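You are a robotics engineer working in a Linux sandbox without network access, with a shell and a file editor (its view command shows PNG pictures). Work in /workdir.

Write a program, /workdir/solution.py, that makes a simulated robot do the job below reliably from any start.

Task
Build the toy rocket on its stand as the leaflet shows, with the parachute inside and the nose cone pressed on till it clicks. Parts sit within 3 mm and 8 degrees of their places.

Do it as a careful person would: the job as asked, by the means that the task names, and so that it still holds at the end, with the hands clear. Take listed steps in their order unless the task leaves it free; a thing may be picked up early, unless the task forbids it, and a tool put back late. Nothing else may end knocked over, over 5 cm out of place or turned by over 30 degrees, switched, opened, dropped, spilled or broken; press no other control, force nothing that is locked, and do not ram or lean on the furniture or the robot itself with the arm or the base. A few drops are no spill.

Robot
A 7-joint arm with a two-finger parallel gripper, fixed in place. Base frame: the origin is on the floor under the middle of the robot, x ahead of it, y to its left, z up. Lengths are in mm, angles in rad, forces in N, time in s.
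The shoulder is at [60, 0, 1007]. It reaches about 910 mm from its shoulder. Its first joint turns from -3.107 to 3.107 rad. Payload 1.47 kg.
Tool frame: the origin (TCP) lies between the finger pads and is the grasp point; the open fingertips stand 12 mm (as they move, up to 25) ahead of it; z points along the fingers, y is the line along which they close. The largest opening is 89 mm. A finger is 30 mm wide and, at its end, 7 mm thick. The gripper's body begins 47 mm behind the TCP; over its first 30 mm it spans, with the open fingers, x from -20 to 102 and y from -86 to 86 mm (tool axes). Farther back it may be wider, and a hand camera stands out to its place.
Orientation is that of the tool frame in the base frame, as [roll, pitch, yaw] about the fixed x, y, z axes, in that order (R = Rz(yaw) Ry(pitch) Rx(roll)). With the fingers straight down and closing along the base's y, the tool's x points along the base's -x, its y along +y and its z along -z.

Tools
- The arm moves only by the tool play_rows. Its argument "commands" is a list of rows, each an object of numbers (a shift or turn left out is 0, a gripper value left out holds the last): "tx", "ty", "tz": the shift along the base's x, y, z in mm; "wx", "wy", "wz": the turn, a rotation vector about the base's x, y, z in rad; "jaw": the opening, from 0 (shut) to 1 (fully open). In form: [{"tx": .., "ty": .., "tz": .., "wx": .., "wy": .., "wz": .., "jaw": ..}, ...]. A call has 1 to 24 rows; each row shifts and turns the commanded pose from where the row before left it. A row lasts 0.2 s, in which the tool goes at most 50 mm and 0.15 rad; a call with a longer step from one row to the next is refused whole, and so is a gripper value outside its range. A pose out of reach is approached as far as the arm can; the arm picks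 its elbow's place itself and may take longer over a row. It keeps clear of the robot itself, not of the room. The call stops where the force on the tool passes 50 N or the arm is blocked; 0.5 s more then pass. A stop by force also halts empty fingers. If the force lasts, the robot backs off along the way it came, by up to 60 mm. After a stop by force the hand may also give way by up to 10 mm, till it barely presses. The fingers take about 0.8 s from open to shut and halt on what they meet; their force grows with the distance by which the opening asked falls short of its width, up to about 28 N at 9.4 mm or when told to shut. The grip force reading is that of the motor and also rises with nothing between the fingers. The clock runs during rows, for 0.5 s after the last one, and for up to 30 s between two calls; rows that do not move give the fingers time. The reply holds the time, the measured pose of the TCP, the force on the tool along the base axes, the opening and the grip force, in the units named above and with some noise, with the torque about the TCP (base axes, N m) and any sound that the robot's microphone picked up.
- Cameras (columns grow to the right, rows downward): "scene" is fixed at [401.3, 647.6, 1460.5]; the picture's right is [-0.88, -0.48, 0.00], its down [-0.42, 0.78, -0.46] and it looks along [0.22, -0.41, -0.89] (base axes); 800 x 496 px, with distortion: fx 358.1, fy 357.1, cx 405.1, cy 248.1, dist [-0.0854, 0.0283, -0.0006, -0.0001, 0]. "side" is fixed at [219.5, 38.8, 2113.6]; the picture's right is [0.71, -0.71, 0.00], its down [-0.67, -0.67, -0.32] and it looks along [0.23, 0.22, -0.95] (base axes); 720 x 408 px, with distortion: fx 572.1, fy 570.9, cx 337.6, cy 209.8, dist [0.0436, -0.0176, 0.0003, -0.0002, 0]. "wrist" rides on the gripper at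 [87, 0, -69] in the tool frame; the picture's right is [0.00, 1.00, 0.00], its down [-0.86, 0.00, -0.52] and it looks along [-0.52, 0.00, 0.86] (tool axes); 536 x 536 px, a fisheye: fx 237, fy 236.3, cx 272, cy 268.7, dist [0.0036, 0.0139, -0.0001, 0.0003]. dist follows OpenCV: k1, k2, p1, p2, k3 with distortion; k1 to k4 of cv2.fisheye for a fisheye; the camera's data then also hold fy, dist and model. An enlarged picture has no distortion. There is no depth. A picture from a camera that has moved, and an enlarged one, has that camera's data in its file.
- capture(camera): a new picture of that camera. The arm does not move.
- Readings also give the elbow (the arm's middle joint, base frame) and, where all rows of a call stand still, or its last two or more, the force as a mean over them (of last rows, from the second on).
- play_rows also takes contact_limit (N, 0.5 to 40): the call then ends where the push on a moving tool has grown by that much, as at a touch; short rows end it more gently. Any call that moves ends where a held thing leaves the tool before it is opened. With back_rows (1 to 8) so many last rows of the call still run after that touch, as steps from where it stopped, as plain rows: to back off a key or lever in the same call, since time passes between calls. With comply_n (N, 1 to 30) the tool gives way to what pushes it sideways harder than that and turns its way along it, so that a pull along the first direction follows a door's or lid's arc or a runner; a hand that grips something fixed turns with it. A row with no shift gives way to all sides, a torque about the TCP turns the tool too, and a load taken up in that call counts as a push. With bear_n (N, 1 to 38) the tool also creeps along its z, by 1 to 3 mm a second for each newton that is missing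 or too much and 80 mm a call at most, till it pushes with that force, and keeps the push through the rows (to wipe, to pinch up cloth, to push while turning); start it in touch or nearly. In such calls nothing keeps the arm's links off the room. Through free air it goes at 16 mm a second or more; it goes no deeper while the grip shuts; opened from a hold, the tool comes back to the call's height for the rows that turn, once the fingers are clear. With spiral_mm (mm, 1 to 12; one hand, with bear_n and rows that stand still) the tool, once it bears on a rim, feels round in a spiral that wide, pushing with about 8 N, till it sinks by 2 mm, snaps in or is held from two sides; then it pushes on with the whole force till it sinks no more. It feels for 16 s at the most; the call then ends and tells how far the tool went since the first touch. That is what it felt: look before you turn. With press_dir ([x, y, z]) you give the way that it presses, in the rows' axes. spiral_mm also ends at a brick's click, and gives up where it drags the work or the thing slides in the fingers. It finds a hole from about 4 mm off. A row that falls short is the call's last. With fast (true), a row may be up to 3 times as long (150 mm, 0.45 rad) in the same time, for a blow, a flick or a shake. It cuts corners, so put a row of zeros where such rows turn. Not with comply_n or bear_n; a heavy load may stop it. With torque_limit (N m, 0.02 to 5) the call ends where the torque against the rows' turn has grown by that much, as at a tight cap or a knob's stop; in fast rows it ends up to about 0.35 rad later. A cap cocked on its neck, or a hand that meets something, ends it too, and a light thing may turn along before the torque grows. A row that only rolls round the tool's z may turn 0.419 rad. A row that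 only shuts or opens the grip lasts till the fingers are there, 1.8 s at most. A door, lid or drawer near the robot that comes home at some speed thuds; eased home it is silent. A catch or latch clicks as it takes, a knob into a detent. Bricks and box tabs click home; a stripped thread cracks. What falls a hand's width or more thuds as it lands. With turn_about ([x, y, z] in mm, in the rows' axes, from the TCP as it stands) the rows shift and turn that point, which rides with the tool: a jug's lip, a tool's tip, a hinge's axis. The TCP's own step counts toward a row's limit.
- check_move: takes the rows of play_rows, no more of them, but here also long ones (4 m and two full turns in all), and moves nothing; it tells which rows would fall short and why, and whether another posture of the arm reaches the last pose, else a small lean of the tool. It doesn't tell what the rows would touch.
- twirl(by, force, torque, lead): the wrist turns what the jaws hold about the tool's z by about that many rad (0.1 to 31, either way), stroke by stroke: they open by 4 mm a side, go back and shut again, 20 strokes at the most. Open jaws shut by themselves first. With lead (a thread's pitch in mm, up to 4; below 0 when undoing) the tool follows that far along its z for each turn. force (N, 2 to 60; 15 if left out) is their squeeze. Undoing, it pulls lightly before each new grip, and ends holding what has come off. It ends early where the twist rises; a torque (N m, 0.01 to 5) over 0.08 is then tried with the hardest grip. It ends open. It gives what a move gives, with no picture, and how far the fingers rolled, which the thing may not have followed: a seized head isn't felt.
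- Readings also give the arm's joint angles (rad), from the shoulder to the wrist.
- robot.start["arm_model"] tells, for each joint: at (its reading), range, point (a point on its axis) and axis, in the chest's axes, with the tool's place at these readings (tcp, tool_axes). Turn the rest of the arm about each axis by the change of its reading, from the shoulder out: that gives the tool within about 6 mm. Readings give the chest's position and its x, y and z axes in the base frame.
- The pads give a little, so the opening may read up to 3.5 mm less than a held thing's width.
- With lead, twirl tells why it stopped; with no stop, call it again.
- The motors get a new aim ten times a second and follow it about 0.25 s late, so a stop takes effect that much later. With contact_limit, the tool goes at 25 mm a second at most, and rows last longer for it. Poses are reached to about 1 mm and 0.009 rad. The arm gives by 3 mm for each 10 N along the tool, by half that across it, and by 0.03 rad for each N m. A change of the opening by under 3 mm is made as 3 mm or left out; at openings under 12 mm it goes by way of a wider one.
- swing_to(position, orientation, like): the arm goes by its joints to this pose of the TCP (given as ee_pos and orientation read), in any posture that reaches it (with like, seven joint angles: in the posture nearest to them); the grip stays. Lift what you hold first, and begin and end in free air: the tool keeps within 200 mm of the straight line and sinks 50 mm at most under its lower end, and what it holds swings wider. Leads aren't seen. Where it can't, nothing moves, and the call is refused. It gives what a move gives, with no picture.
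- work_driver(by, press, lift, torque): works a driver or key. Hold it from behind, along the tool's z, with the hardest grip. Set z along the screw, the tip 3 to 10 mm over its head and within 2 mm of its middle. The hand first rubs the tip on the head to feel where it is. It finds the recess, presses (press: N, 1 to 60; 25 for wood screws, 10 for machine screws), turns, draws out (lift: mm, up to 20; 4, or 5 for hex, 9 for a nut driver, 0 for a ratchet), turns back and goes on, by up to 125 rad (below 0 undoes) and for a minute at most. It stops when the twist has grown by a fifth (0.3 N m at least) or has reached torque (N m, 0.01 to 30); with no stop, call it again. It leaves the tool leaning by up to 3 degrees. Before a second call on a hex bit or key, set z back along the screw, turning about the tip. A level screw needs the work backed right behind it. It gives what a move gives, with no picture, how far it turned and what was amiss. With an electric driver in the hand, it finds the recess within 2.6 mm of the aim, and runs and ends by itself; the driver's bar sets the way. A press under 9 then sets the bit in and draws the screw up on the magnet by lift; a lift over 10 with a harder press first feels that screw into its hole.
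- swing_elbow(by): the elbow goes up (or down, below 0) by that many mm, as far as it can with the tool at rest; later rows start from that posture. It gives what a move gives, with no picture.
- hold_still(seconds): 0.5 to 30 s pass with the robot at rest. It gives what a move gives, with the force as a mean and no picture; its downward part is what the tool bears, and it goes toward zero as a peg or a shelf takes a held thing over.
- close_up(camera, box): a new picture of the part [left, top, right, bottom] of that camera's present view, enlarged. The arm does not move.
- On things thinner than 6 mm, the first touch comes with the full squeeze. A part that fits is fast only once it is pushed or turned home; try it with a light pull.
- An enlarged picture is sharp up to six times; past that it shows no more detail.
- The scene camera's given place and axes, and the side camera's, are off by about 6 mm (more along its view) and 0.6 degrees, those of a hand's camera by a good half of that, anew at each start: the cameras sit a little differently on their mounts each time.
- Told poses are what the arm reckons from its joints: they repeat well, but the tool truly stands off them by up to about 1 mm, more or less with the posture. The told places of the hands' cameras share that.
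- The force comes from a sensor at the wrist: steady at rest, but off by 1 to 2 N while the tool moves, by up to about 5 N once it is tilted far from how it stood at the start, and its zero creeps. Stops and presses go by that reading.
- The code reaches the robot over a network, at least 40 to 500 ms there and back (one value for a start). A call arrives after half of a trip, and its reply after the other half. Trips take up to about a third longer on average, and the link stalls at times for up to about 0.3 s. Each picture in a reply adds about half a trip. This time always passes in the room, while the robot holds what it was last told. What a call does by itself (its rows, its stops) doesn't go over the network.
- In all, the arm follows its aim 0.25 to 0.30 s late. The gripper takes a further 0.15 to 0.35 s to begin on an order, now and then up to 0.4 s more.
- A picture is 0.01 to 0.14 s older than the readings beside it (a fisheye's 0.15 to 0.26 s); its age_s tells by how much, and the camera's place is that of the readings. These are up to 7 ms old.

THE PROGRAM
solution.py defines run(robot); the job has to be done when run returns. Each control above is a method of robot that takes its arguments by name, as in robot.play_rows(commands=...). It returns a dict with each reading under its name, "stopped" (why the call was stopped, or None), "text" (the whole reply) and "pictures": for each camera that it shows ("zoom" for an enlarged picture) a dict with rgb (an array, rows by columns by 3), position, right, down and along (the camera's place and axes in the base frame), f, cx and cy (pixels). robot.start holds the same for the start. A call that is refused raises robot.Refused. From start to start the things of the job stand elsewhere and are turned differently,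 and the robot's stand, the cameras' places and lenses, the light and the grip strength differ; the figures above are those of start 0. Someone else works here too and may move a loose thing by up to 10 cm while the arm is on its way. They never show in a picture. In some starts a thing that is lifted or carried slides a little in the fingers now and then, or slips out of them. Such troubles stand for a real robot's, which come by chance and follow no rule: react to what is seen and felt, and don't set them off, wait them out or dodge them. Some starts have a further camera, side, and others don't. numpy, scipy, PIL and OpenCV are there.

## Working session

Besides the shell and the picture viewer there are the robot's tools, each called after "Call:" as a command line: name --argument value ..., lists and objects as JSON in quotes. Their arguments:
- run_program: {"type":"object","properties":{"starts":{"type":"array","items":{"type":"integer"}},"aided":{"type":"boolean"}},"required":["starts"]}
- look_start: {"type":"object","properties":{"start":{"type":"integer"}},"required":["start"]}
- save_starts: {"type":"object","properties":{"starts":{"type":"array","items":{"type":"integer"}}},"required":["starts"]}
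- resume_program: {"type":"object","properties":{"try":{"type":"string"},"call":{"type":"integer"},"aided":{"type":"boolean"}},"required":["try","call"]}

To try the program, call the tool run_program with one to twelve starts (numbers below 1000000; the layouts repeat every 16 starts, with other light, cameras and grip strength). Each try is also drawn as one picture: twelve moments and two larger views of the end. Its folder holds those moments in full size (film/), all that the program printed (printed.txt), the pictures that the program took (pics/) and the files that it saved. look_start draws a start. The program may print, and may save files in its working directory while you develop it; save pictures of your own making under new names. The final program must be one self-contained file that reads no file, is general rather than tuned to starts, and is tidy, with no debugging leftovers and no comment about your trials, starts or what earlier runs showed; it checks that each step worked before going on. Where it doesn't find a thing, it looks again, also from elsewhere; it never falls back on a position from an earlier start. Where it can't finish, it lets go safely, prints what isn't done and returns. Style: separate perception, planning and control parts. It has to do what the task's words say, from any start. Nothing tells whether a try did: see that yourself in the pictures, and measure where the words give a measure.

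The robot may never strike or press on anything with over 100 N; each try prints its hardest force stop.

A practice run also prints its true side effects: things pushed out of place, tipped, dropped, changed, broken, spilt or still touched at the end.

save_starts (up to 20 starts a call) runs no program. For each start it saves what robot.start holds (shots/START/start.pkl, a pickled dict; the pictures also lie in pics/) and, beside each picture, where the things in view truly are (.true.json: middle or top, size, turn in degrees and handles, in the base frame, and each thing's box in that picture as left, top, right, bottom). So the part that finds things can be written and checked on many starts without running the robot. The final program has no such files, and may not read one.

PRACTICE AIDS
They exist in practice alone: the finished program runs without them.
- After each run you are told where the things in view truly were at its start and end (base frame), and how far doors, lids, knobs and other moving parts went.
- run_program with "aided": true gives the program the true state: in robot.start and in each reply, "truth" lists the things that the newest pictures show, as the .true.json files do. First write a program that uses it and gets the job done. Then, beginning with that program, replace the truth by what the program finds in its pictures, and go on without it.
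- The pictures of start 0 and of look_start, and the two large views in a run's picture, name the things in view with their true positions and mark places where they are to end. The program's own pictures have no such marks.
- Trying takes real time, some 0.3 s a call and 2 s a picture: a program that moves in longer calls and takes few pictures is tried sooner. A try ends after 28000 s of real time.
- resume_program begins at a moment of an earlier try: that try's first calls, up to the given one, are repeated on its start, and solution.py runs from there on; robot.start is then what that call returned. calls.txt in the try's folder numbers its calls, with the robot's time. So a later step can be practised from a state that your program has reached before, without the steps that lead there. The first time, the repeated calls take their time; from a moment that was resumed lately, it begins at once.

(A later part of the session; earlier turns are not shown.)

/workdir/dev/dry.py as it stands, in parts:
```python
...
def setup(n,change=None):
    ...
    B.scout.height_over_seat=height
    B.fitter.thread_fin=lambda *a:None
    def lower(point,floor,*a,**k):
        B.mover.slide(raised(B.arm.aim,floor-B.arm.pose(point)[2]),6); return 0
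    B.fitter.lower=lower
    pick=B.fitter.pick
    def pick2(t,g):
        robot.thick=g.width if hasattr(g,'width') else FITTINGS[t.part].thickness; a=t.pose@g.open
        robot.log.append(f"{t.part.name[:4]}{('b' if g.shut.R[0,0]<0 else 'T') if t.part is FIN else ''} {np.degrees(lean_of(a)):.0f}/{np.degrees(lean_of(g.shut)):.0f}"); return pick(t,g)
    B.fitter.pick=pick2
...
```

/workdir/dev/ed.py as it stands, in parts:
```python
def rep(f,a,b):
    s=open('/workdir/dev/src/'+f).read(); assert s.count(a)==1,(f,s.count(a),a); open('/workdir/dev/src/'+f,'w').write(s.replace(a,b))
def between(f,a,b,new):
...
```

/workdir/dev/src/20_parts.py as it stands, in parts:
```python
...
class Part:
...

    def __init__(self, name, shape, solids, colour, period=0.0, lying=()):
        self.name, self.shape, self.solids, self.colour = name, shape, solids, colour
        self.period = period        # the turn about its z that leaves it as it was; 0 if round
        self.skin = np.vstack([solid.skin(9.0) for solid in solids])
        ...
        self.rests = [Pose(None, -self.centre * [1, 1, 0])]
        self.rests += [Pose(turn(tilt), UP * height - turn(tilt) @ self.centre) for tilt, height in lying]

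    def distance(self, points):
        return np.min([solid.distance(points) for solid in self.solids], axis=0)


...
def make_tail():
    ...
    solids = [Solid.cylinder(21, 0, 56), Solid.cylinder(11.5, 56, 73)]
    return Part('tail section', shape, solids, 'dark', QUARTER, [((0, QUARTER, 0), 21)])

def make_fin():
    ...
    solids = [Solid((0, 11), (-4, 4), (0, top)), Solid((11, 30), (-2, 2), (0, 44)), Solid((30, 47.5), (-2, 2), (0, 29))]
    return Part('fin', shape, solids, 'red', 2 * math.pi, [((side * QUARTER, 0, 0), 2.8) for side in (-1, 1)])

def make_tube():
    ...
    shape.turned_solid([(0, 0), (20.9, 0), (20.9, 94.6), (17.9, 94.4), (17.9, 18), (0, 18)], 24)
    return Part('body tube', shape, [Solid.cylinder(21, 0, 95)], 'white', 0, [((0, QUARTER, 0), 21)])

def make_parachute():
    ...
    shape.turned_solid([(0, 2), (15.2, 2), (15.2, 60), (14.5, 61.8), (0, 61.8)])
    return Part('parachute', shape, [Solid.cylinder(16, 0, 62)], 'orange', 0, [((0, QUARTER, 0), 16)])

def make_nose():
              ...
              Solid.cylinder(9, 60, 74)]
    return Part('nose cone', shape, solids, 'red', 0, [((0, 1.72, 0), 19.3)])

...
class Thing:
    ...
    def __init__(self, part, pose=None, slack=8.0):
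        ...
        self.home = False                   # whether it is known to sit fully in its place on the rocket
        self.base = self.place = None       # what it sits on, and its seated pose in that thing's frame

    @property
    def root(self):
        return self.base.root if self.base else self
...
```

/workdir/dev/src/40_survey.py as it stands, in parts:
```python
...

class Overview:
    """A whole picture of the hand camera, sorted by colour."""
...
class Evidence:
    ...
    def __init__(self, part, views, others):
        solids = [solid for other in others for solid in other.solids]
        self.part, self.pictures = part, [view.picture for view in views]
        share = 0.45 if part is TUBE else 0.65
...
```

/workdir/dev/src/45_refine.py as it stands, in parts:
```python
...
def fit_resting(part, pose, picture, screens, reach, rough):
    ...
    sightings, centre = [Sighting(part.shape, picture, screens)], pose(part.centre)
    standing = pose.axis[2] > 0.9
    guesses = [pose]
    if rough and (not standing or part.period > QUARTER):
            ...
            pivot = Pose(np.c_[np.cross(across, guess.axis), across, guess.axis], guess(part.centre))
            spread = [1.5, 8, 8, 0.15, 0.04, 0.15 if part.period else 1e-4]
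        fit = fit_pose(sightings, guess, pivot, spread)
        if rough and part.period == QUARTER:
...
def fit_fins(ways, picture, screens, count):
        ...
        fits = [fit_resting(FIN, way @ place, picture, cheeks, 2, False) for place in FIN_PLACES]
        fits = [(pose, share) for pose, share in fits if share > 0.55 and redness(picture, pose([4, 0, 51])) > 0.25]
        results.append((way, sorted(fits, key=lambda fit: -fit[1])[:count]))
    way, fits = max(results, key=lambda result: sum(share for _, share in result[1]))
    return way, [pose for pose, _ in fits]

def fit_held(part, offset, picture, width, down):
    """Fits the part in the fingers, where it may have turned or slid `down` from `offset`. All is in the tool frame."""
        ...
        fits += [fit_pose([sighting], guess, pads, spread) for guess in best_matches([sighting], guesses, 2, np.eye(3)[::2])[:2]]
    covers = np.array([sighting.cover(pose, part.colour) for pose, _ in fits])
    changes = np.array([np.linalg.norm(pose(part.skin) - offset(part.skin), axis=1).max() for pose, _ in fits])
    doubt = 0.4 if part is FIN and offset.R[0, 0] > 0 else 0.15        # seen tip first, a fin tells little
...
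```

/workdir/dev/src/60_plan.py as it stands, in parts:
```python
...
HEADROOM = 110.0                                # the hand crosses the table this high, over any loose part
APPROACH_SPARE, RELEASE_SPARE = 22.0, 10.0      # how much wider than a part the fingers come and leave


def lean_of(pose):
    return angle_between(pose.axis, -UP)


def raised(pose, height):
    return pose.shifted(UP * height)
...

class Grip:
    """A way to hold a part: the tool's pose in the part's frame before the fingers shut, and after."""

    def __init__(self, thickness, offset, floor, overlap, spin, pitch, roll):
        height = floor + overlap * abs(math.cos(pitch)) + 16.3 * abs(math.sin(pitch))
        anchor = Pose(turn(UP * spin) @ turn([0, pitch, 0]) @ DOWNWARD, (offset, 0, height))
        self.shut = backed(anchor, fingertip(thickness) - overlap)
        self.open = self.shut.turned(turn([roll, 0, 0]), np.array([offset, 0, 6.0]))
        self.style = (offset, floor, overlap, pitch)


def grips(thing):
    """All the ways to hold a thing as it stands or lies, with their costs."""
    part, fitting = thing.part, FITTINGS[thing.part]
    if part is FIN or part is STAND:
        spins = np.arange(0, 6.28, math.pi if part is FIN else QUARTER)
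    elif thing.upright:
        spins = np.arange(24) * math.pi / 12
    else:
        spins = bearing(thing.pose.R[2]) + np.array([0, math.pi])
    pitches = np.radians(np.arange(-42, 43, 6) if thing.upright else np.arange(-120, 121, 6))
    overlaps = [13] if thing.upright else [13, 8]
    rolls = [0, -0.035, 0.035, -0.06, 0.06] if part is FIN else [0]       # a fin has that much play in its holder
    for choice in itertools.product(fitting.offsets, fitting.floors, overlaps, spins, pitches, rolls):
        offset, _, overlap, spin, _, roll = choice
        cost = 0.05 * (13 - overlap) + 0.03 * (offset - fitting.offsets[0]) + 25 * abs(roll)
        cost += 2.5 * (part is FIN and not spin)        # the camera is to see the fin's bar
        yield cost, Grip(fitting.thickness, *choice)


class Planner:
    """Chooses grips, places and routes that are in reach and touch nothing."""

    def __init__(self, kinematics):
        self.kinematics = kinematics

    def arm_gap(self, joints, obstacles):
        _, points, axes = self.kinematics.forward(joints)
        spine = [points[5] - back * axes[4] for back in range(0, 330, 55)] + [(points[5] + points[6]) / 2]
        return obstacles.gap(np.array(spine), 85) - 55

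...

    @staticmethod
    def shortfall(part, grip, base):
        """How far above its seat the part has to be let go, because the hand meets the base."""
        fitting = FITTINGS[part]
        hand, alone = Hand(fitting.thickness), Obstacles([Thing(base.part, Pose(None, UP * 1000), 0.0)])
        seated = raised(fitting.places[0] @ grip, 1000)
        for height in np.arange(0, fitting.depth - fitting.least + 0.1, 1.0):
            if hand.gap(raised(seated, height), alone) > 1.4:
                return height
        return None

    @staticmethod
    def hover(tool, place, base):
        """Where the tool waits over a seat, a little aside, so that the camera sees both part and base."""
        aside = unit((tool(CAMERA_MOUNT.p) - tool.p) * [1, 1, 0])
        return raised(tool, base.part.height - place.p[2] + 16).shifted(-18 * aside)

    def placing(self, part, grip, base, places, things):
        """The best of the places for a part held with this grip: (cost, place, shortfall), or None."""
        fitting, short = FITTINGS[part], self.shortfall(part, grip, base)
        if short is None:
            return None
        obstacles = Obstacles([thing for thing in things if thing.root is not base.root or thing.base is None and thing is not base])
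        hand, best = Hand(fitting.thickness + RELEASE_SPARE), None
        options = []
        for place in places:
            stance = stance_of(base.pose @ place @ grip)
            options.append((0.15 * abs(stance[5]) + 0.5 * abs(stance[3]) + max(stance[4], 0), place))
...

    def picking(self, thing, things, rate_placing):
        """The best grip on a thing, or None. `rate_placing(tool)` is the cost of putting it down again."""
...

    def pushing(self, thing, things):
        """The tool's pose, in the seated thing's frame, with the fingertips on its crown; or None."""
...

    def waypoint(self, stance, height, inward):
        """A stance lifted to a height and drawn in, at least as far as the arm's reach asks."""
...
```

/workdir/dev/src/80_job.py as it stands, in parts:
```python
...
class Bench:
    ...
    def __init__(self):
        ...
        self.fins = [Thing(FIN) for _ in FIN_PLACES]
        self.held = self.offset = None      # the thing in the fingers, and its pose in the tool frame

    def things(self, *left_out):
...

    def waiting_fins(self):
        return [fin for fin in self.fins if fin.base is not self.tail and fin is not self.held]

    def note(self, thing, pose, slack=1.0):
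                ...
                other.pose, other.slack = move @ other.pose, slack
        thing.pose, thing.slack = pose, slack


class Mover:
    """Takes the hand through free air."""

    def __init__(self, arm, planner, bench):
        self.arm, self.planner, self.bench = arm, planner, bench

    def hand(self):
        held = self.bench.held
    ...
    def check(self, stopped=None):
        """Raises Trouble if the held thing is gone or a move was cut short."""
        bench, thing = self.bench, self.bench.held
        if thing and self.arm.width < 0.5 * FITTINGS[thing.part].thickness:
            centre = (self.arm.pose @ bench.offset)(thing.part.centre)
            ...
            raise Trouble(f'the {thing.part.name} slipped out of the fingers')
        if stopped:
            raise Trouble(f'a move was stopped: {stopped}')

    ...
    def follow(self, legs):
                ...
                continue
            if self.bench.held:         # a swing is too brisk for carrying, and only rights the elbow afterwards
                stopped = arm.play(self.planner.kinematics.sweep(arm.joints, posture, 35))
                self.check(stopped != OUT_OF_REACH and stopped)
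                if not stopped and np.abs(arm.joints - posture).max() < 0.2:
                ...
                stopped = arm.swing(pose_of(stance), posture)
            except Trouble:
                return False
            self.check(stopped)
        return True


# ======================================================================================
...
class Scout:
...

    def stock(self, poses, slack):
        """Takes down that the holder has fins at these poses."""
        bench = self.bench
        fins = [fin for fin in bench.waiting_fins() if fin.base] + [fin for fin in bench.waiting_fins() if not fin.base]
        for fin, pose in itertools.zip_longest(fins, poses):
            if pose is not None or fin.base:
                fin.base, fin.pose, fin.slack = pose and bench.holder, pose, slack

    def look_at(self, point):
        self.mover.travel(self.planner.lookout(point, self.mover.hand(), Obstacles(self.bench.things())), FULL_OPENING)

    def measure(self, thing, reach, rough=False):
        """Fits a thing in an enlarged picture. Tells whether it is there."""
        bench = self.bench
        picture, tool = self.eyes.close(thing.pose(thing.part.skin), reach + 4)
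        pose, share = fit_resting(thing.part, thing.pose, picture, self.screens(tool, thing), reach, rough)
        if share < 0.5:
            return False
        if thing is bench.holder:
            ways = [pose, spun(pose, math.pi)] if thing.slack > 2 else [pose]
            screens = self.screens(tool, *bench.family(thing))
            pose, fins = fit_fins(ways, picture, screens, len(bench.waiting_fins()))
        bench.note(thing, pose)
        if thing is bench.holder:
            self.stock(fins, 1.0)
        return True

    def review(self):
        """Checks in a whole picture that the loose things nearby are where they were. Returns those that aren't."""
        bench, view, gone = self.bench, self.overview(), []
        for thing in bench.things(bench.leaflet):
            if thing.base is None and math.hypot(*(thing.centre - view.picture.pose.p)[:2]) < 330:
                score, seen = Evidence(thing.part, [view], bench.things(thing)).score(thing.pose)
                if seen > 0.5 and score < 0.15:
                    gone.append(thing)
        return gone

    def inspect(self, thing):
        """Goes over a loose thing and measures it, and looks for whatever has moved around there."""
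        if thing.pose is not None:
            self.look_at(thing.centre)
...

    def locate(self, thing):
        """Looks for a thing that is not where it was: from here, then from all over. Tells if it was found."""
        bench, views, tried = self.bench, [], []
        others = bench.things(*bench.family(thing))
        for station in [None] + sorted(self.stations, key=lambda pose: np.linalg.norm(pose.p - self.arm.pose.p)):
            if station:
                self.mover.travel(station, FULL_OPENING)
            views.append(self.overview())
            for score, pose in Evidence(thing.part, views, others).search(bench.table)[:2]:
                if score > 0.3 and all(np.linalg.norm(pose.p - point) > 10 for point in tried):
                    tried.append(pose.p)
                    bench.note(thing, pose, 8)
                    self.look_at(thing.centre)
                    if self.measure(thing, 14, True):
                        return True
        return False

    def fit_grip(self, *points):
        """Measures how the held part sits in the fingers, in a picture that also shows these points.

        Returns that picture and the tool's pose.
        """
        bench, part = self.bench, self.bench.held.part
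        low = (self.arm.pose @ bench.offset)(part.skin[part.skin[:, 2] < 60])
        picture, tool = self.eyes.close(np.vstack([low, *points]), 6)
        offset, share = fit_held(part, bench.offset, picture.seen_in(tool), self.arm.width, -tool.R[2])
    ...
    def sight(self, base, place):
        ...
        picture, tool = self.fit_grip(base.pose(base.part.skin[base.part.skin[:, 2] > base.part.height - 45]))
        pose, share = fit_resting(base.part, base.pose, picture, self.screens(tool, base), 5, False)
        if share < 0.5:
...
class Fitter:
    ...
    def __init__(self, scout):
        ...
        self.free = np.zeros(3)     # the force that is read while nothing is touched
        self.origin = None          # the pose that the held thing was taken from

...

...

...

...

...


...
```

View /workdir/view/m.png

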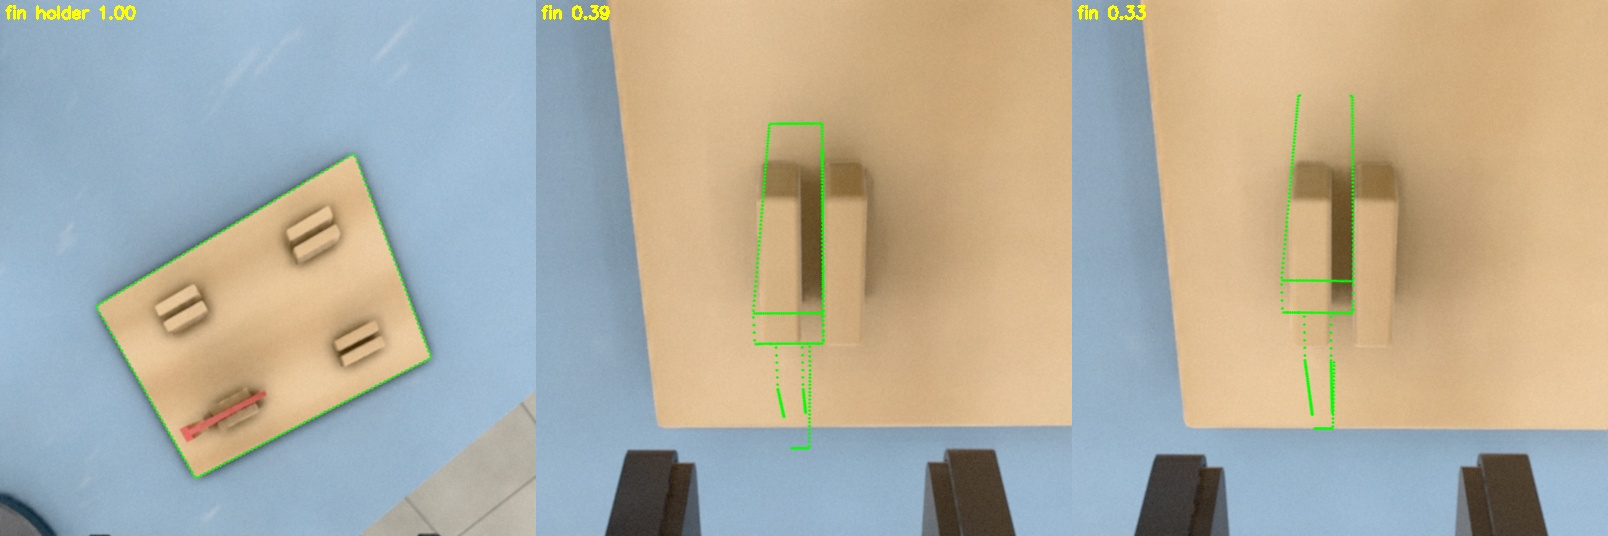

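```bash
cd /workdir/dev && cp -r src /tmp/src_020 && mkdir -p bak && cp -r src bak/src_020 && cat > /tmp/e1.py <<'EOF'
import sys; sys.path.insert(0,'/workdir/dev')
from ed import *
# ---- parts
rep('20_parts.py',"""        self.rests += [Pose(turn(tilt), UP * height - turn(tilt) @ self.centre) for tilt, height in lying]

    def distance(self, points):
        return np.min([solid.distance(points) for solid in self.solids], axis=0)
""","""        self.rests += [Pose(align(up, UP), UP * height - align(up, UP) @ self.centre) for up, height in lying]

    def distance(self, points):
        return np.min([solid.distance(points) for solid in self.solids], axis=0)

    def levelled(self, pose):
        \"\"\"The pose, set squarely on the table if it is nearly so.\"\"\"
        up, centre = pose.R[2], pose(self.centre)
        for rest in self.rests:
            spin = 0 if self.period > QUARTER else bearing(up) - bearing(rest.R[2])
            level, sink = turn(UP * spin) @ rest.R[2], centre[2] - TABLE - rest(self.centre)[2]
            if angle_between(up, level) < 0.1 and abs(sink) < 4:
                return pose.turned(align(pose.R @ level, UP), centre).shifted(-UP * sink)
        return pose
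""")
rep('20_parts.py',"QUARTER, [((0, QUARTER, 0), 21)])","QUARTER, [((1, 0, 0), 21)])")
rep('20_parts.py',"[((side * QUARTER, 0, 0), 2.8) for side in (-1, 1)])","[((-0.054, side, 0), 2.75) for side in (-1, 1)])")
rep('20_parts.py',"'white', 0, [((0, QUARTER, 0), 21)])","'white', 0, [((1, 0, 0), 21)])")
rep('20_parts.py',"[((0, QUARTER, 0), 16)])","[((1, 0, 0), 16)])")
rep('20_parts.py',"[((0, 1.72, 0), 19.3)])","[((1, 0, -0.15), 19.3)])")
rep('20_parts.py',"""    def __init__(self, name, shape, solids, colour, period=0.0, lying=()):
""","""    def __init__(self, name, shape, solids, colour, period=0.0, lying=()):
        \"\"\"`lying` gives, for each way to lie, the direction that points up and the centre's height.\"\"\"
""")
rep('20_parts.py',"""        self.base = self.place = None       # what it sits on, and its seated pose in that thing's frame
""","""        self.base = self.place = None       # what it sits on, and its seated pose in that thing's frame
        self.trail = None                   # where it was last known to be, while its pose is unknown
        self.misses = []                    # the grips on it that have failed
""")
rep('20_parts.py',"""    @property
    def upright(self):
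        return self.pose.axis[2] > 0.9
""","""    @property
    def levelled(self):
        \"\"\"Its pose, given that what carries it rests on the table.\"\"\"
        root = self.root
        return root.part.levelled(root.pose) @ root.pose.inv() @ self.pose

    @property
    def upright(self):
        return self.pose.axis[2] > 0.9
""")
# ---- survey
rep('40_survey.py',"""        solids = [solid for other in others for solid in other.solids]
        self.part, self.pictures""","""        solids = distractions(part, others)
        self.part, self.pictures""")
rep('40_survey.py',"""class Overview:""","""def distractions(part, others):
    \"\"\"The solids of the things that could be taken for the part. It may lie on the holder or the stand.\"\"\"
    floors = () if part in (HOLDER, STAND) else (HOLDER,) if part is TAIL else (HOLDER, STAND)
    return [solid for other in others if other.part not in floors for solid in other.solids]


class Overview:""")
# ---- refine
rep('45_refine.py',"""    standing = pose.axis[2] > 0.9
""","""    standing = abs(pose.axis[2]) > 0.9
""")
rep('45_refine.py',"""            spread = [1.5, 8, 8, 0.15, 0.04, 0.15 if part.period else 1e-4]
""","""            spread = [0.7, 8, 8, 0.15, 0.01, 0.01] if part is FIN else [1.5, 8, 8, 0.15, 0.04, 0.15 if part.period else 1e-4]
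""")
rep('45_refine.py',"""        fits = [(pose, share) for pose, share in fits if share > 0.55 and redness(picture, pose([4, 0, 51])) > 0.25]
""","""        fits = [(pose, share) for pose, share in fits
                if share > 0.55 and Sighting(FIN.shape, picture, cheeks).cover(pose, 'red') > 0]
""")
rep('45_refine.py',"""    covers = np.array([sighting.cover(pose, part.colour) for pose, _ in fits])
""","""    covers = np.array([max(0, sighting.cover(pose, 'red')) * (part.colour == 'red') for pose, _ in fits])
""")
rep('45_refine.py',"""def fit_held(part,""","""def patch_of(part, point, picture, solids):
    \"\"\"The pixels of the patch of the part's colour around a point, leaving out what the solids cover.\"\"\"
    scale = picture.scale(point)
    mask = (picture.colours()[part.colour] > 0.5) & ~silhouette(picture, solids, 2)
    mask = cv2.morphologyEx(mask.astype(np.uint8), cv2.MORPH_OPEN, np.ones((5, 5)))
    _, labels = cv2.connectedComponents(cv2.dilate(mask, np.ones((int(7 * scale),) * 2)))
    pixels = np.argwhere(mask)[:, ::-1]
    labels = labels[mask > 0]
    nearness = np.exp(-((pixels - picture.project(point)) ** 2).sum(1) / (30 * scale) ** 2)
    return pixels[labels == np.argmax(np.bincount(labels, nearness, 1))]


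def outline_guesses(part, point, pictures, solids, count=8):
    \"\"\"Poses, turned in all different ways, whose outlines match the part's patches in the pictures.

    Outlines are compared by how far they extend in each of many directions.
    \"\"\"
    compass = np.array([heading(angle)[:2] for angle in np.arange(20) * math.pi / 10])
    slopes, extents = [], []
    for picture in pictures:
        pixels, middle = patch_of(part, point, picture, solids), picture.project(point)
        if len(pixels) < 100:
            return []
        slopes.append(compass @ (picture.project(point + np.eye(3)) - middle).T)
        extents.append(((pixels - middle) @ compass.T).max(0))
    slopes, extents = np.vstack(slopes), np.concatenate(extents)
    corners = np.unique(part.shape.faces.reshape(-1, 3), axis=0) - part.centre
    turns = Rotation.random(30000 if part is FIN else 1500, 0)
    gaps = extents - np.array([(slopes @ R @ corners.T).max(1) for R in turns.as_matrix()])
    shifts = gaps @ np.linalg.pinv(slopes).T
    costs, guesses = np.abs(gaps - shifts @ slopes.T).sum(1), []
    for _ in range(count):
        k = int(np.argmin(costs))
        guesses.append(Pose(turns[k].as_matrix(), point + shifts[k] - turns[k].apply(part.centre)))
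        if part is FIN:
            costs[(turns * turns[k].inv()).magnitude() < 0.3] = math.inf
        else:
            costs[turns.apply(UP) @ guesses[-1].axis > 0.95] = math.inf
    return guesses


def fit_fallen(part, pose, sightings, solids):
    \"\"\"Fits a part that lies anyhow near `pose`, in two pictures. The solids are those of things that look like it.\"\"\"
    first, centre = sightings[0], pose(part.centre)
    guesses = outline_guesses(part, centre, [sighting.picture for sighting in sightings], solids)
    if part is not FIN:
        pose = fit_resting(part, pose, first.picture, [first.screens], 14, True)[0]
        ray = first.picture.pose.p - pose(part.centre)
        guesses += [pose.shifted(ray / ray[2] * height) for height in (0, 7, 14)]
    fits = []
    for guess in guesses:
        if part.period == QUARTER:
            guess = best_matches(sightings, [spun(guess, a) for a in np.arange(12) * QUARTER / 12], 0, [UP])[0]
        fits.append(fit_pose(sightings, guess, Pose(guess.R, guess(part.centre)),
                             [6, 6, 6, 0.15, 0.15, 0.15 if part.period else 1e-4], (20, 16, 12, 9, 6, 4, 3, 2.5, 2, 2)))
    covers = np.array([sum(s.cover(pose, 'red') for s in sightings) * (part.colour == 'red') for pose, _ in fits])
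    if not fits or part.colour == 'red' and covers.max() < 1000:
        return pose, 0.0
    return fits[np.argmax([share for _, share in fits] + 0.8 * covers / max(covers.max(), 1000))]


def fit_held(part,""")

# ---- plan
between('60_plan.py',"class Grip:","class Planner:",'''class Grip:
    """A way to hold a part: the tool's pose in the part's frame before the fingers shut, and after."""

    def __init__(self, width, before, shut, style, by_edges=False):
        self.width, self.open, self.shut = width, before, shut
        self.style = style              # grips of one style differ only by a turn that the part does not show
        self.by_edges = by_edges
        self.opening = width + (PINCH_SPARE if by_edges else APPROACH_SPARE)

    def resembles(self, other):
        return np.linalg.norm(self.open.p - other.open.p) < 8 and np.linalg.norm(self.open.R - other.open.R) < 0.25


def grips(thing):
    """All the ways to hold a thing by its sides as it stands or lies, with their costs."""
    part, fitting = thing.part, FITTINGS[thing.part]
    if part is FIN or part is STAND:
        spins = np.arange(0, 6.28, math.pi if part is FIN else QUARTER)
    elif abs(thing.pose.axis[2]) > 0.9:
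        spins = np.arange(24) * math.pi / 12
    else:
        spins = bearing(thing.pose.R[2]) + np.array([0, math.pi])
    pitches = np.radians(np.arange(-42, 43, 6) if thing.upright else np.arange(-180, 180, 6))
    overlaps = [13] if thing.upright else [13, 8]
    rolls = [0, -0.035, 0.035, -0.06, 0.06] if thing.base else [0]      # a fin has that much play in its holder
    for offset, floor, overlap, spin, pitch, roll in itertools.product(
            fitting.offsets, fitting.floors, overlaps, spins, pitches, rolls):
        height = floor + overlap * abs(math.cos(pitch)) + 16.3 * abs(math.sin(pitch))
        anchor = Pose(turn(UP * spin) @ turn([0, pitch, 0]) @ DOWNWARD, (offset, 0, height))
        shut = backed(anchor, fingertip(fitting.thickness) - overlap)
        before = shut.turned(turn([roll, 0, 0]), np.array([offset, 0, 6.0]))
        cost = 1.5 * pitch ** 2 + 0.05 * (13 - overlap) + 0.03 * (offset - fitting.offsets[0]) + 25 * abs(roll)
        cost += 2.5 * (part is FIN and not spin)        # the camera is to see the fin's bar
        if lean_of(thing.pose @ before) < 0.9:
            yield cost, Grip(fitting.thickness, before, shut, (offset, floor, overlap, pitch, part.period and spin))


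def pinches(fin):
    """The ways to take a lying fin by two of its edges with the very fingertips, with their costs."""
    face = np.array([0, math.copysign(1, fin.pose.R[2, 1]), 0])
    for (cost, a, b, leans), hand, depth in itertools.product(FIN_PINCHES, (-1, 1), (4, 1.5, -0.6, -2.5)):
        a, b = np.array(a), np.array(b)
        width, across = np.linalg.norm(b - a), hand * unit(b - a)
        for lean in leans:
            axes = np.c_[np.cross(face, across), across, -face] @ turn([0, lean, 0])
            lowest = np.array([-16.3 * np.sign(lean), 0, fingertip(width)])
            for contact in ([-12.5 * np.sign(lean)] if lean else [0, -9, 9]):
                contact = np.array([contact, 0, fingertip(width) - 2])
                tool = Pose(axes, (a + b) / 2 - axes @ contact)
                tool = tool.shifted(-face * (tool(lowest) @ face + depth))
                if lean_of(fin.pose @ tool) < 1.1:
                    yield (cost + 0.25 * (4 - depth) + 1.5 * (depth < -1) + 0.03 * abs(contact[0]),
                           Grip(width, tool, tool, (*a, hand, lean, contact[0]), True))


''')
rep('60_plan.py',"""APPROACH_SPARE, RELEASE_SPARE = 22.0, 10.0      # how much wider than a part the fingers come and leave
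""","""APPROACH_SPARE, RELEASE_SPARE = 22.0, 10.0      # how much wider than a part the fingers come and leave
PINCH_SPARE = 9.0                               # and how much wider they come for a fin's edges

# A cost, two opposite points on a fin's edges, and leans of the tool. The first lets the fin be stood up.
LEANS = (0, -0.2, 0.2, -0.4, 0.4, -0.6, 0.6, -0.8, 0.8)
FIN_PINCHES = [(0.0, (0, 0, 17), (47.5, 0, 17), (-1.01, 1.01)), (0.0, (4, 0, 0), (4, 0, 51.2), LEANS),
               (0.3, (0, 0, 11), (47.5, 0, 11), LEANS), (0.8, (0.6, 0, 1.3), (29.4, 0, 35.1), LEANS)]
""")
between('60_plan.py',"    def picking(self","    def pushing(self",'''    def parking(self, part, grip, width, standing, sites, things):
        """The best pose on the table for a part held with this grip: (cost, pose), or None.

        Unless it is `standing`, it lies with its top toward the robot, from where it is easily stood up.
        """
        spins = [0] if standing or part is FIN else np.arange(36) * math.pi / 18
        rests = [spun(rest, spin) for rest in (part.rests[:1] if standing else part.rests[1:]) for spin in spins]
        rest = raised(min(rests, key=lambda rest: lean_of(rest @ grip)), TABLE)
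        hand, obstacles = Hand(width + RELEASE_SPARE), Obstacles(things)
        if lean_of(rest @ grip) > 0.95 or hand.height(rest @ grip) < (-4 if width > 2 * FITTINGS[part].thickness else 1):
            return None
        for rank, site in enumerate(sites):
            yaws = azimuth(site) + (np.arange(12) * math.pi / 6 if standing else
                                    math.pi - bearing(rest.axis) + np.array([0, -0.3, 0.3]))
            options = []
            for yaw in yaws:
                pose = Pose.upright(*site[:2], 0, yaw) @ rest
                tool = pose @ grip
                cost = self.strain([raised(tool, 8), raised(tool, 40), backed(tool, 45)], hand, obstacles)
                options.append((cost + 0.15 * abs(stance_of(tool)[5]) + 0.2 * rank, pose))
            best = min(options, key=lambda entry: entry[0])
            if best[0] < math.inf:
                return best
        return None

    def picking(self, thing, things, choices, plan_placing):
        """The best of some grips on a thing, or None. `plan_placing(grip)` begins with the cost of putting it down."""
        obstacles = Obstacles([other for other in things if other is not thing])
        itself = Obstacles([Thing(thing.part, thing.pose, 0.0)])
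        options, hands, placings, best, bound = [], {}, {}, (math.inf, None), math.inf
        for cost, grip in choices:
            tool = thing.pose @ grip.open
            cost += 3 * lean_of(tool) ** 2 + 0.1 * abs(stance_of(tool)[5]) + 2 * sum(map(grip.resembles, thing.misses))
            options.append((cost, grip))
        for cost, grip in sorted(options, key=lambda entry: entry[0]):
            tool = thing.pose @ grip.open
            if cost >= bound:
                break
            hand = hands[grip.opening] = hands.get(grip.opening) or Hand(grip.opening)
            if itself.gap(tool(hand.rest)) < 5:
                continue
            cost += self.strain([tool, self.approach(thing, grip), self.lifted(thing, tool)], hand, obstacles)
            if cost < best[0]:
                if grip.style not in placings:
                    placings[grip.style] = (plan_placing(grip) or [math.inf])[0]
                if cost + placings[grip.style] < best[0]:
                    best, bound = (cost + placings[grip.style], grip), cost + min(placings[grip.style], 1.0)
        return best[1]

    @staticmethod
    def approach(thing, grip):
        """The tool's pose just before the fingers come level with the thing."""
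        nearest = grip.open.inv()(thing.part.skin)[:, 2].min()
        return backed(thing.pose @ grip.open, fingertip(grip.width) - nearest + (20 if grip.by_edges else 10))

    @staticmethod
    def lifted(thing, tool):
        """The tool's pose once the thing is off its support; a fin leaves its holder along the pads."""
        way = UP - (UP @ tool.R[:, 1]) * tool.R[:, 1]
        return tool.shifted(way * {FIN: 30, STAND: 8}.get(thing.part, 20))

''')
between('60_plan.py',"    @staticmethod\n    def site(","    def waypoint(",'''    @staticmethod
    def sites(near, things, table, run=0):
        """Free spots where the hand can work all round, with `run` mm of free way toward the robot; the best first."""
        points = plane_grid((-600, -700), (800, 700), 15).reshape(-1, 3)
        reach = np.hypot(*(points - SHOULDER)[:, :2].T)
        points = points[(reach > 420 + run / 4) & (reach < 620) & (table.depth(points) > 80)]
        inward = unit((SHOULDER - points) * [1, 1, 0])
        room = np.min([thing.part.distance(thing.pose.inv()(points + inward * back + UP * 5)) - 45 * (thing.part is LEAFLET)
                       for thing in things for back in range(0, run + 1, 40)], axis=0)
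        cost = np.linalg.norm(points - near, axis=1) + 5 * np.maximum(0, 115 - room) + 30 * np.maximum(0, 75 - room)
        cost[room < (50 if run else 75)] = math.inf
        sites = []
        while np.isfinite(cost).any() and len(sites) < 6:
            sites.append(points[np.argmin(cost)])
            cost[np.linalg.norm(points - sites[-1], axis=1) < 60] = math.inf
        return sites

    def lookout(self, point, hand, obstacles):
        """A tool pose from which the camera looks down on a point."""
        for height, back in itertools.product((150, 200, 260, 320), (95, 150, 30, 250)):
            distance = np.clip(radius(point) - back, 290, 620)
            pose = pose_of([*(SHOULDER + distance * heading(azimuth(point)))[:2], TABLE + height, 0, -0.3, 0])
            if hand.gap(pose, obstacles) > 25 and self.kinematics.posture(pose) is not None:
                return pose
        raise Trouble('there is no place to look from')

''')

# ---- job
rep('80_job.py',"""        self.held = self.offset = None      # the thing in the fingers, and its pose in the tool frame
""","""        self.held = None                    # the thing in the fingers,
        self.grip = self.offset = None      # how it was taken, and its pose in the tool frame
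""")
rep('80_job.py',"""        thing.pose, thing.slack = pose, slack


class Mover""","""        thing.pose, thing.slack = pose, slack

    @staticmethod
    def lose(thing):
        \"\"\"Takes down that a thing is no longer where it was.\"\"\"
        thing.trail = thing.centre * [1, 1, 0] + UP * TABLE
        thing.pose, thing.base, thing.home, thing.misses = None, None, False, []


class Mover""")
between('80_job.py',"""        bench, thing = self.bench, self.bench.held
        if thing and self.arm.width""","""        if stopped:
            raise Trouble(f'a move was stopped""","""        arm, bench, thing = self.arm, self.bench, self.bench.held
        if thing and stopped:
            arm.wait(1.0)
        if thing and arm.width < 0.5 * bench.grip.width:
            bench.held, thing.pose = None, arm.pose @ bench.offset
            bench.lose(thing)
            raise Trouble(f'the {thing.part.name} slipped out of the fingers')
""")
between('80_job.py',"    def stock(self","    def review(self",'''    def stock(self, poses, slack):
        """Takes down that the holder has fins at these poses."""
        bench = self.bench
        fins = sorted(bench.stocked_fins(), key=lambda fin: fin.base is None)
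        for fin, pose in itertools.zip_longest(fins, poses):
            if pose is not None:
                fin.base, fin.pose, fin.slack = bench.holder, pose, slack
            elif fin.base:
                bench.lose(fin)

    def look_at(self, point):
        self.mover.travel(self.planner.lookout(point, self.mover.hand(), Obstacles(self.bench.things())), FULL_OPENING)

    def measure(self, thing, reach, rough=False):
        """Fits a thing in an enlarged picture. Tells whether it is there."""
        bench = self.bench
        picture, tool = self.eyes.close(thing.pose(thing.part.skin), reach + 4)
        pose, share = fit_resting(thing.part, thing.levelled, picture, self.screens(tool, thing), reach, rough)
        if share < 0.5:
            return False
        if thing is bench.holder:
            ways = [pose, spun(pose, math.pi)] if thing.slack > 2 else [pose]
            screens = self.screens(tool, *bench.family(thing))
            pose, fins = fit_fins(ways, picture, screens, len(bench.stocked_fins()))
        bench.note(thing, pose)
        if thing is bench.holder:
            self.stock(fins, 1.0)
        return True

    def study(self, thing):
        """Fits a thing that may lie anyhow, in enlarged pictures from two sides. Tells whether it is there."""
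        bench, part, sightings = self.bench, thing.part, []
        if part in (HOLDER, STAND):
            self.look_at(thing.centre)
            return self.measure(thing, 14, True)
        aside = 80 * heading(azimuth(thing.centre) + QUARTER)
        for point in sorted([thing.centre + aside, thing.centre - aside], key=lambda p: np.linalg.norm(p - self.arm.pose.p)):
            self.look_at(point)
            picture, tool = self.eyes.close(thing.pose(part.skin), 22)
            sightings.append(Sighting(part.shape, picture, self.screens(tool, thing)))
        pose, share = fit_fallen(part, thing.pose, sightings, distractions(part, bench.things(thing)))
        if share > 0.5:
            bench.note(thing, part.levelled(pose))
        return share > 0.5

''')
rep('80_job.py',"""    def waiting_fins(self):
        return [fin for fin in self.fins if fin.base is not self.tail and fin is not self.held]
""","""    def stocked_fins(self):
        \"\"\"The fins that are in the holder, or may be.\"\"\"
        return [fin for fin in self.fins if fin.base is self.holder or fin.pose is None]
""")
between('80_job.py',"    def locate(self","    def fit_grip(",'''    def locate(self, thing):
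        """Looks for a thing that is not where it was: from near there, then from all over. Tells if it was found."""
        bench, views, tried, before = self.bench, [], [], thing.pose
        others = bench.things(*bench.family(thing))
        if before is None and thing.trail is not None:
            self.look_at(thing.trail)
        stations = sorted(self.stations, key=lambda pose: np.linalg.norm(pose.p - self.arm.pose.p))
        for station in [None] + stations:
            if station:
                self.mover.travel(station, FULL_OPENING)
            views.append(self.overview())
            for score, pose in Evidence(thing.part, views, others).search(bench.table)[:2]:
                centre = pose(thing.part.centre)
                if score > (0.15 if station is stations[-1] else 0.3) and all(np.linalg.norm(centre - p) > 15 for p in tried):
                    tried.append(centre)
                    bench.note(thing, pose, 8)
                    if self.study(thing):
                        return True
        if before is None:
            thing.pose = None
        else:
            bench.note(thing, before, 8)
        return False

''')
rep('80_job.py',"fit_resting(base.part, base.pose, picture,","fit_resting(base.part, base.levelled, picture,")
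rep('80_job.py',"""        self.origin = None          # the pose that the held thing was taken from
""","")
between('80_job.py',"    def pick(self","    def thread_fin(",'''    def touch(self, depth):
        """Feels its way down by up to `depth` mm, till the hand or what it holds just bears on something."""
        self.arm.wait()
        self.free = self.arm.force
        for _ in range(round(depth / 0.8)):
            self.mover.slide(raised(self.arm.aim, -0.8), 1, rest=2)
            print('  touch', self.arm.pose.p.round(1), self.load.round(1))
            if self.load[2] > 1.0:
                break

    def pick(self, thing, grip):
        arm, planner, bench = self.arm, self.planner, self.bench
        thing.misses.append(grip)
        self.mover.travel(planner.approach(thing, grip), grip.opening)
        if not self.scout.measure(thing, 5):
            raise Trouble(f'the {thing.part.name} is not where it was')
        tool = raised(thing.pose @ grip.open, 1.5 * grip.by_edges)
        self.mover.slide(planner.approach(thing, grip), 10, rest=0)
        self.mover.slide(tool, 5, contact_limit=6)
        arm.settle(tool, np.zeros(3), 0.5)
        if grip.by_edges:
            self.touch(8)
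        slip = (grip.open.p - thing.pose.inv()(arm.pose.p)) @ grip.open.R * [1, 0, 1]
        arm.set_jaws(0)
        if not grip.width - 4 < arm.width < grip.width + 2.5 or arm.width < 1.4:
            arm.set_jaws(grip.opening)
            raise Trouble(f'the fingers did not close on the {thing.part.name}')
        bench.held, bench.grip, bench.offset = thing, grip, grip.shut.inv().shifted(slip)
        thing.base, thing.misses = None, []
        self.mover.slide(planner.lifted(thing, arm.aim), 6)

''')
rep('80_job.py',"self.arm.set_jaws(FITTINGS[thing.part].thickness + RELEASE_SPARE)","self.arm.set_jaws(self.bench.grip.width + RELEASE_SPARE)")
rep('80_job.py',"""    def insert(self, base, places):
        \"\"\"Fits the held part on its base and lets go. Tells whether it was felt to reach its seat.\"\"\"
""","""    def insert(self, base, place):
        \"\"\"Fits the held part on its base and lets go. Tells whether it was felt to reach its seat.\"\"\"
""")
rep('80_job.py',"""        plan = self.planner.placing(thing.part, bench.offset.inv(), base, places, bench.things())
        if plan is None:
            raise Trouble(f'there is no way to fit the {thing.part.name}')
        _, place, short = plan
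""","")
rep('80_job.py',"""            short = self.planner.shortfall(thing.part, bench.offset.inv(), base) or short
""","""            short = self.planner.shortfall(thing.part, bench.offset.inv(), base)
            if short is None:
                raise Trouble(f'the fingers are in the way of the {thing.part.name}')
""")
rep('80_job.py',"""        except Trouble:
            arm.slide(raised(arm.aim, max(0, hover.p[2] + 25 - arm.aim.p[2])), 4)
""","""        except Trouble:
            if not bench.held:      # it may have dropped into its place
                thing.base, thing.place, thing.pose = base, place, raised(base.pose @ place, fitting.depth)
                arm.set_jaws(fitting.thickness + RELEASE_SPARE)
            arm.slide(raised(arm.aim, max(0, hover.p[2] + 25 - arm.aim.p[2])), 4)
""")
between('80_job.py',"    def put_down(self","\n\n# ====",'''    def put_down(self, pose):
        """Sets the held thing down at a pose on the table."""
        bench, part = self.bench, self.bench.held.part
        self.mover.travel(self.planner.lifted(bench.held, pose @ bench.offset.inv()), headroom=HEADROOM * (part is not STAND))
        if part is not STAND:
            self.scout.check_grip()
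        self.mover.slide(raised(pose @ bench.offset.inv(), 4), 5, contact_limit=6)
        self.touch(10)
        self.let_go(pose)
''')
between('80_job.py',"    def fetch(self","    def secure(self",'''    def plan_placing(self, thing, grip, base):
        return self.planner.placing(thing.part, grip, base, self.free_places(thing.part), self.bench.things(thing))

    def plan_parking(self, thing, grip, width, standing):
        others = self.bench.things(thing)
        sites = self.planner.sites(thing.centre, others, self.bench.table, 160)
        return self.planner.parking(thing.part, grip, width, standing, sites, others)

    def fetch(self, things, base):
        """Picks up one of some like things: with a grip that suits its place on the base or, failing that,
        with one by which it can be stood up on the table, or at least be laid down more handily."""
        bench, scout = self.bench, self.scout
        if things[0].part is FIN and bench.stocked_fins():
            scout.inspect(bench.holder)
        known = [thing for thing in things if thing.pose is not None]
        found = [thing for thing in things if thing not in known and scout.locate(thing)]
        things = sorted(known + found, key=lambda thing: (len(thing.misses) // 2, not thing.base, not thing.upright,
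                                                          -radius(thing.centre)))
        if not things:
            raise Trouble('a part was not found')
        for thing in things:
            if not thing.base and thing not in found:
                scout.inspect(thing)
            sides = list(grips(thing))
            choices = sides + (list(pinches(thing)) if thing.part is FIN and not thing.base else [])
            grip = self.planner.picking(thing, bench.things(), sides, lambda grip: self.plan_placing(thing, grip.shut, base))
            for standing in (True, False):
                grip = grip or self.planner.picking(thing, bench.things(), choices,
                                                    lambda grip: self.plan_parking(thing, grip.shut, grip.width, standing))
            if grip:
                return self.fitter.pick(thing, grip)
        raise Trouble(f'there is no way to grip the {things[0].part.name}')

    def park(self):
        """Sets the held part down on a free spot, upright if the grip allows."""
        bench = self.bench
        bench.held.pose = self.arm.pose @ bench.offset
        for standing in (True, False):
            plan = self.plan_parking(bench.held, bench.offset.inv(), bench.grip.width, standing)
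            if plan:
                return self.fitter.put_down(plan[1])
        raise Trouble(f'there is no place for the {bench.held.part.name}')

    def place_stand(self):
        """Measures the stand and, while it is bare, brings it within easy reach if it is not."""
        bench, stand = self.bench, self.bench.stand
        if bench.held is not stand:
            self.scout.inspect(stand)
            if 330 < radius(stand.centre) < 670 or bench.tail.base:
                return
            if bench.held:
                self.park()
                self.scout.inspect(stand)
        stand.slack = 8
        sites = self.planner.sites(stand.pose.p, bench.things(stand), bench.table)
        if not sites:
            raise Trouble('there is no room for the stand within reach')
        site = Pose(stand.pose.R, sites[0])
        if not bench.held:
            hand, obstacles = Hand(30), Obstacles(bench.things(stand))
            grip = self.planner.picking(stand, bench.things(), grips(stand),
                                        lambda grip: [self.planner.strain([site @ grip.shut], hand, obstacles)])
            if grip is None:
                raise Trouble('the stand is out of reach')
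            self.fitter.pick(stand, grip)
        self.fitter.put_down(site)
        stand.slack = 8
        self.scout.inspect(stand)

''')
rep('80_job.py',"""                thing.base = thing.pose = None
""","""                self.bench.lose(thing)
""")
between('80_job.py',"""        if not bench.held:
            self.fetch([thing for""","    def build(self",'''        for _ in range(5):
            if not bench.held:
                self.fetch([thing for thing in things if not thing.home], base)
            thing, self.arm.heard = bench.held, ''
            plan = not bench.grip.by_edges and self.plan_placing(thing, bench.offset.inv(), base)
            if plan:
                return self.secure(thing, self.fitter.insert(base, plan[1]))
            self.park()
        raise Trouble(f'there is no way to fit the {things[0].part.name}')

    def persist(self, step, *arguments):
        for attempts_left in range(13, -1, -1):
            try:
                return step(*arguments)
            except Trouble as trouble:
                print('Trying again:', trouble)
                if not attempts_left:
                    raise
                if not self.bench.held:
                    self.arm.slide(backed(self.arm.aim, 30), 10)

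''')
rep('80_job.py',"""        if self.bench.held:
            self.fitter.put_down(self.fitter.origin)
""","""        if self.bench.held:
            self.park()
""")
EOF
python3 /tmp/e1.py && bash build.sh x_none.py && cat > /tmp/e2.py <<'EOF'
s=open('/workdir/dev/dry.py').read()
s=s.replace("B.fitter.thread_fin=lambda *a:None","""B.fitter.thread_fin=lambda *a:None
    B.fitter.touch=lambda d:B.mover.slide(raised(B.arm.aim,-4),4)
    put=B.fitter.put_down
    def put2(pose):
        robot.log.append(f"PUT{'U' if pose.axis[2]>.9 else 'L'}{radius(pose.p):.0f}"); return put(pose)
    B.fitter.put_down=put2""")
s=s.replace("""{('b' if g.shut.R[0,0]<0 else 'T') if t.part is FIN else ''}""","""{('E%.0f'%g.width if g.by_edges else 'b' if g.shut.R[0,0]<0 else 'T') if t.part is FIN else ''}""")
open('/workdir/dev/dry.py','w').write(s)
EOF
python3 /tmp/e2.py; time bash dryall.sh
```

```text
0 stan 24/24 PUTU620 tail 0/0 finb 0/0 finb 0/0 finb 0/0 finb 6/6 body 0/0 para 0/0 nose 27/72 | 164 calls 9s
1 tail 0/0 finb 0/0 finb 0/0 finb 0/0 finb 0/0 body 0/0 para 0/0 nose 33/66 | 148 calls 12s
2 tail 6/6 finb 6/6 finb 0/0 finb 0/0 finb 0/0 body 0/0 para 0/0 nose 33/66 | 150 calls 11s
3 tail 0/0 finb 0/0 finb 0/0 finb 0/0 finb 0/0 body 0/0 para 0/0 nose 3/102 | 146 calls 9s
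4 tail 6/6 finb 6/6 finb 6/6 finb 6/6 finb 0/0 body 0/0 para 0/0 nose 21/78 | 151 calls 13s
5 tail 0/0 finb 0/0 finb 6/6 finb 0/0 finb 0/0 body 0/0 para 0/0 nose 21/78 | 145 calls 8s
6 tail 0/0 finb 6/6 finb 6/6 finb 6/6 finb 6/6 body 0/0 para 0/0 nose 15/84 | 150 calls 11s
7 tail 0/0 finb 0/0 finb 0/0 finb 0/0 finb 6/6 body 0/0 para 0/0 nose 3/102 | 147 calls 7s
8 tail 0/0 finb 0/0 finb 0/0 finb 0/0 finb 6/6 body 0/0 para 0/0 nose 27/72 | 145 calls 8s
9 tail 6/6 finb 18/18 push finb 6/6 finb 6/6 finb 0/0 body 0/0 para 6/6 nose 27/72 | 161 calls 8s
10 tail 0/0 finb 3/0 finb 2/0 finb 0/0 finb 6/6 body 0/0 para 0/0 nose 27/72 | 150 calls 10s
11 tail 0/0 finb 0/0 finb 0/0 finb 0/0 finb 6/6 body 0/0 para 0/0 nose 33/66 | 146 calls 12s
12 tail 0/0 finb 0/0 finb 0/0 finb 0/0 finb 6/6 body 0/0 para 12/12 nose 9/90 | 142 calls 10s
13 tail 0/0 finb 12/12 push finb 6/6 finb 6/6 finT 0/0 body 0/0 para 0/0 nose 3/96 | 160 calls 10s
14 tail 0/0 finb 6/6 finb 0/0 finb 0/0 finb 6/6 body 0/0 para 0/0 nose 21/78 | 149 calls 11s
15 tail 0/0 finb 18/18 push finb 6/6 finb 6/6 finb 0/0 body 0/0 para 0/0 nose 9/90 | 161 calls 8s
real	1m22.049s
user	2m39.437s
sys	0m0.141s
```

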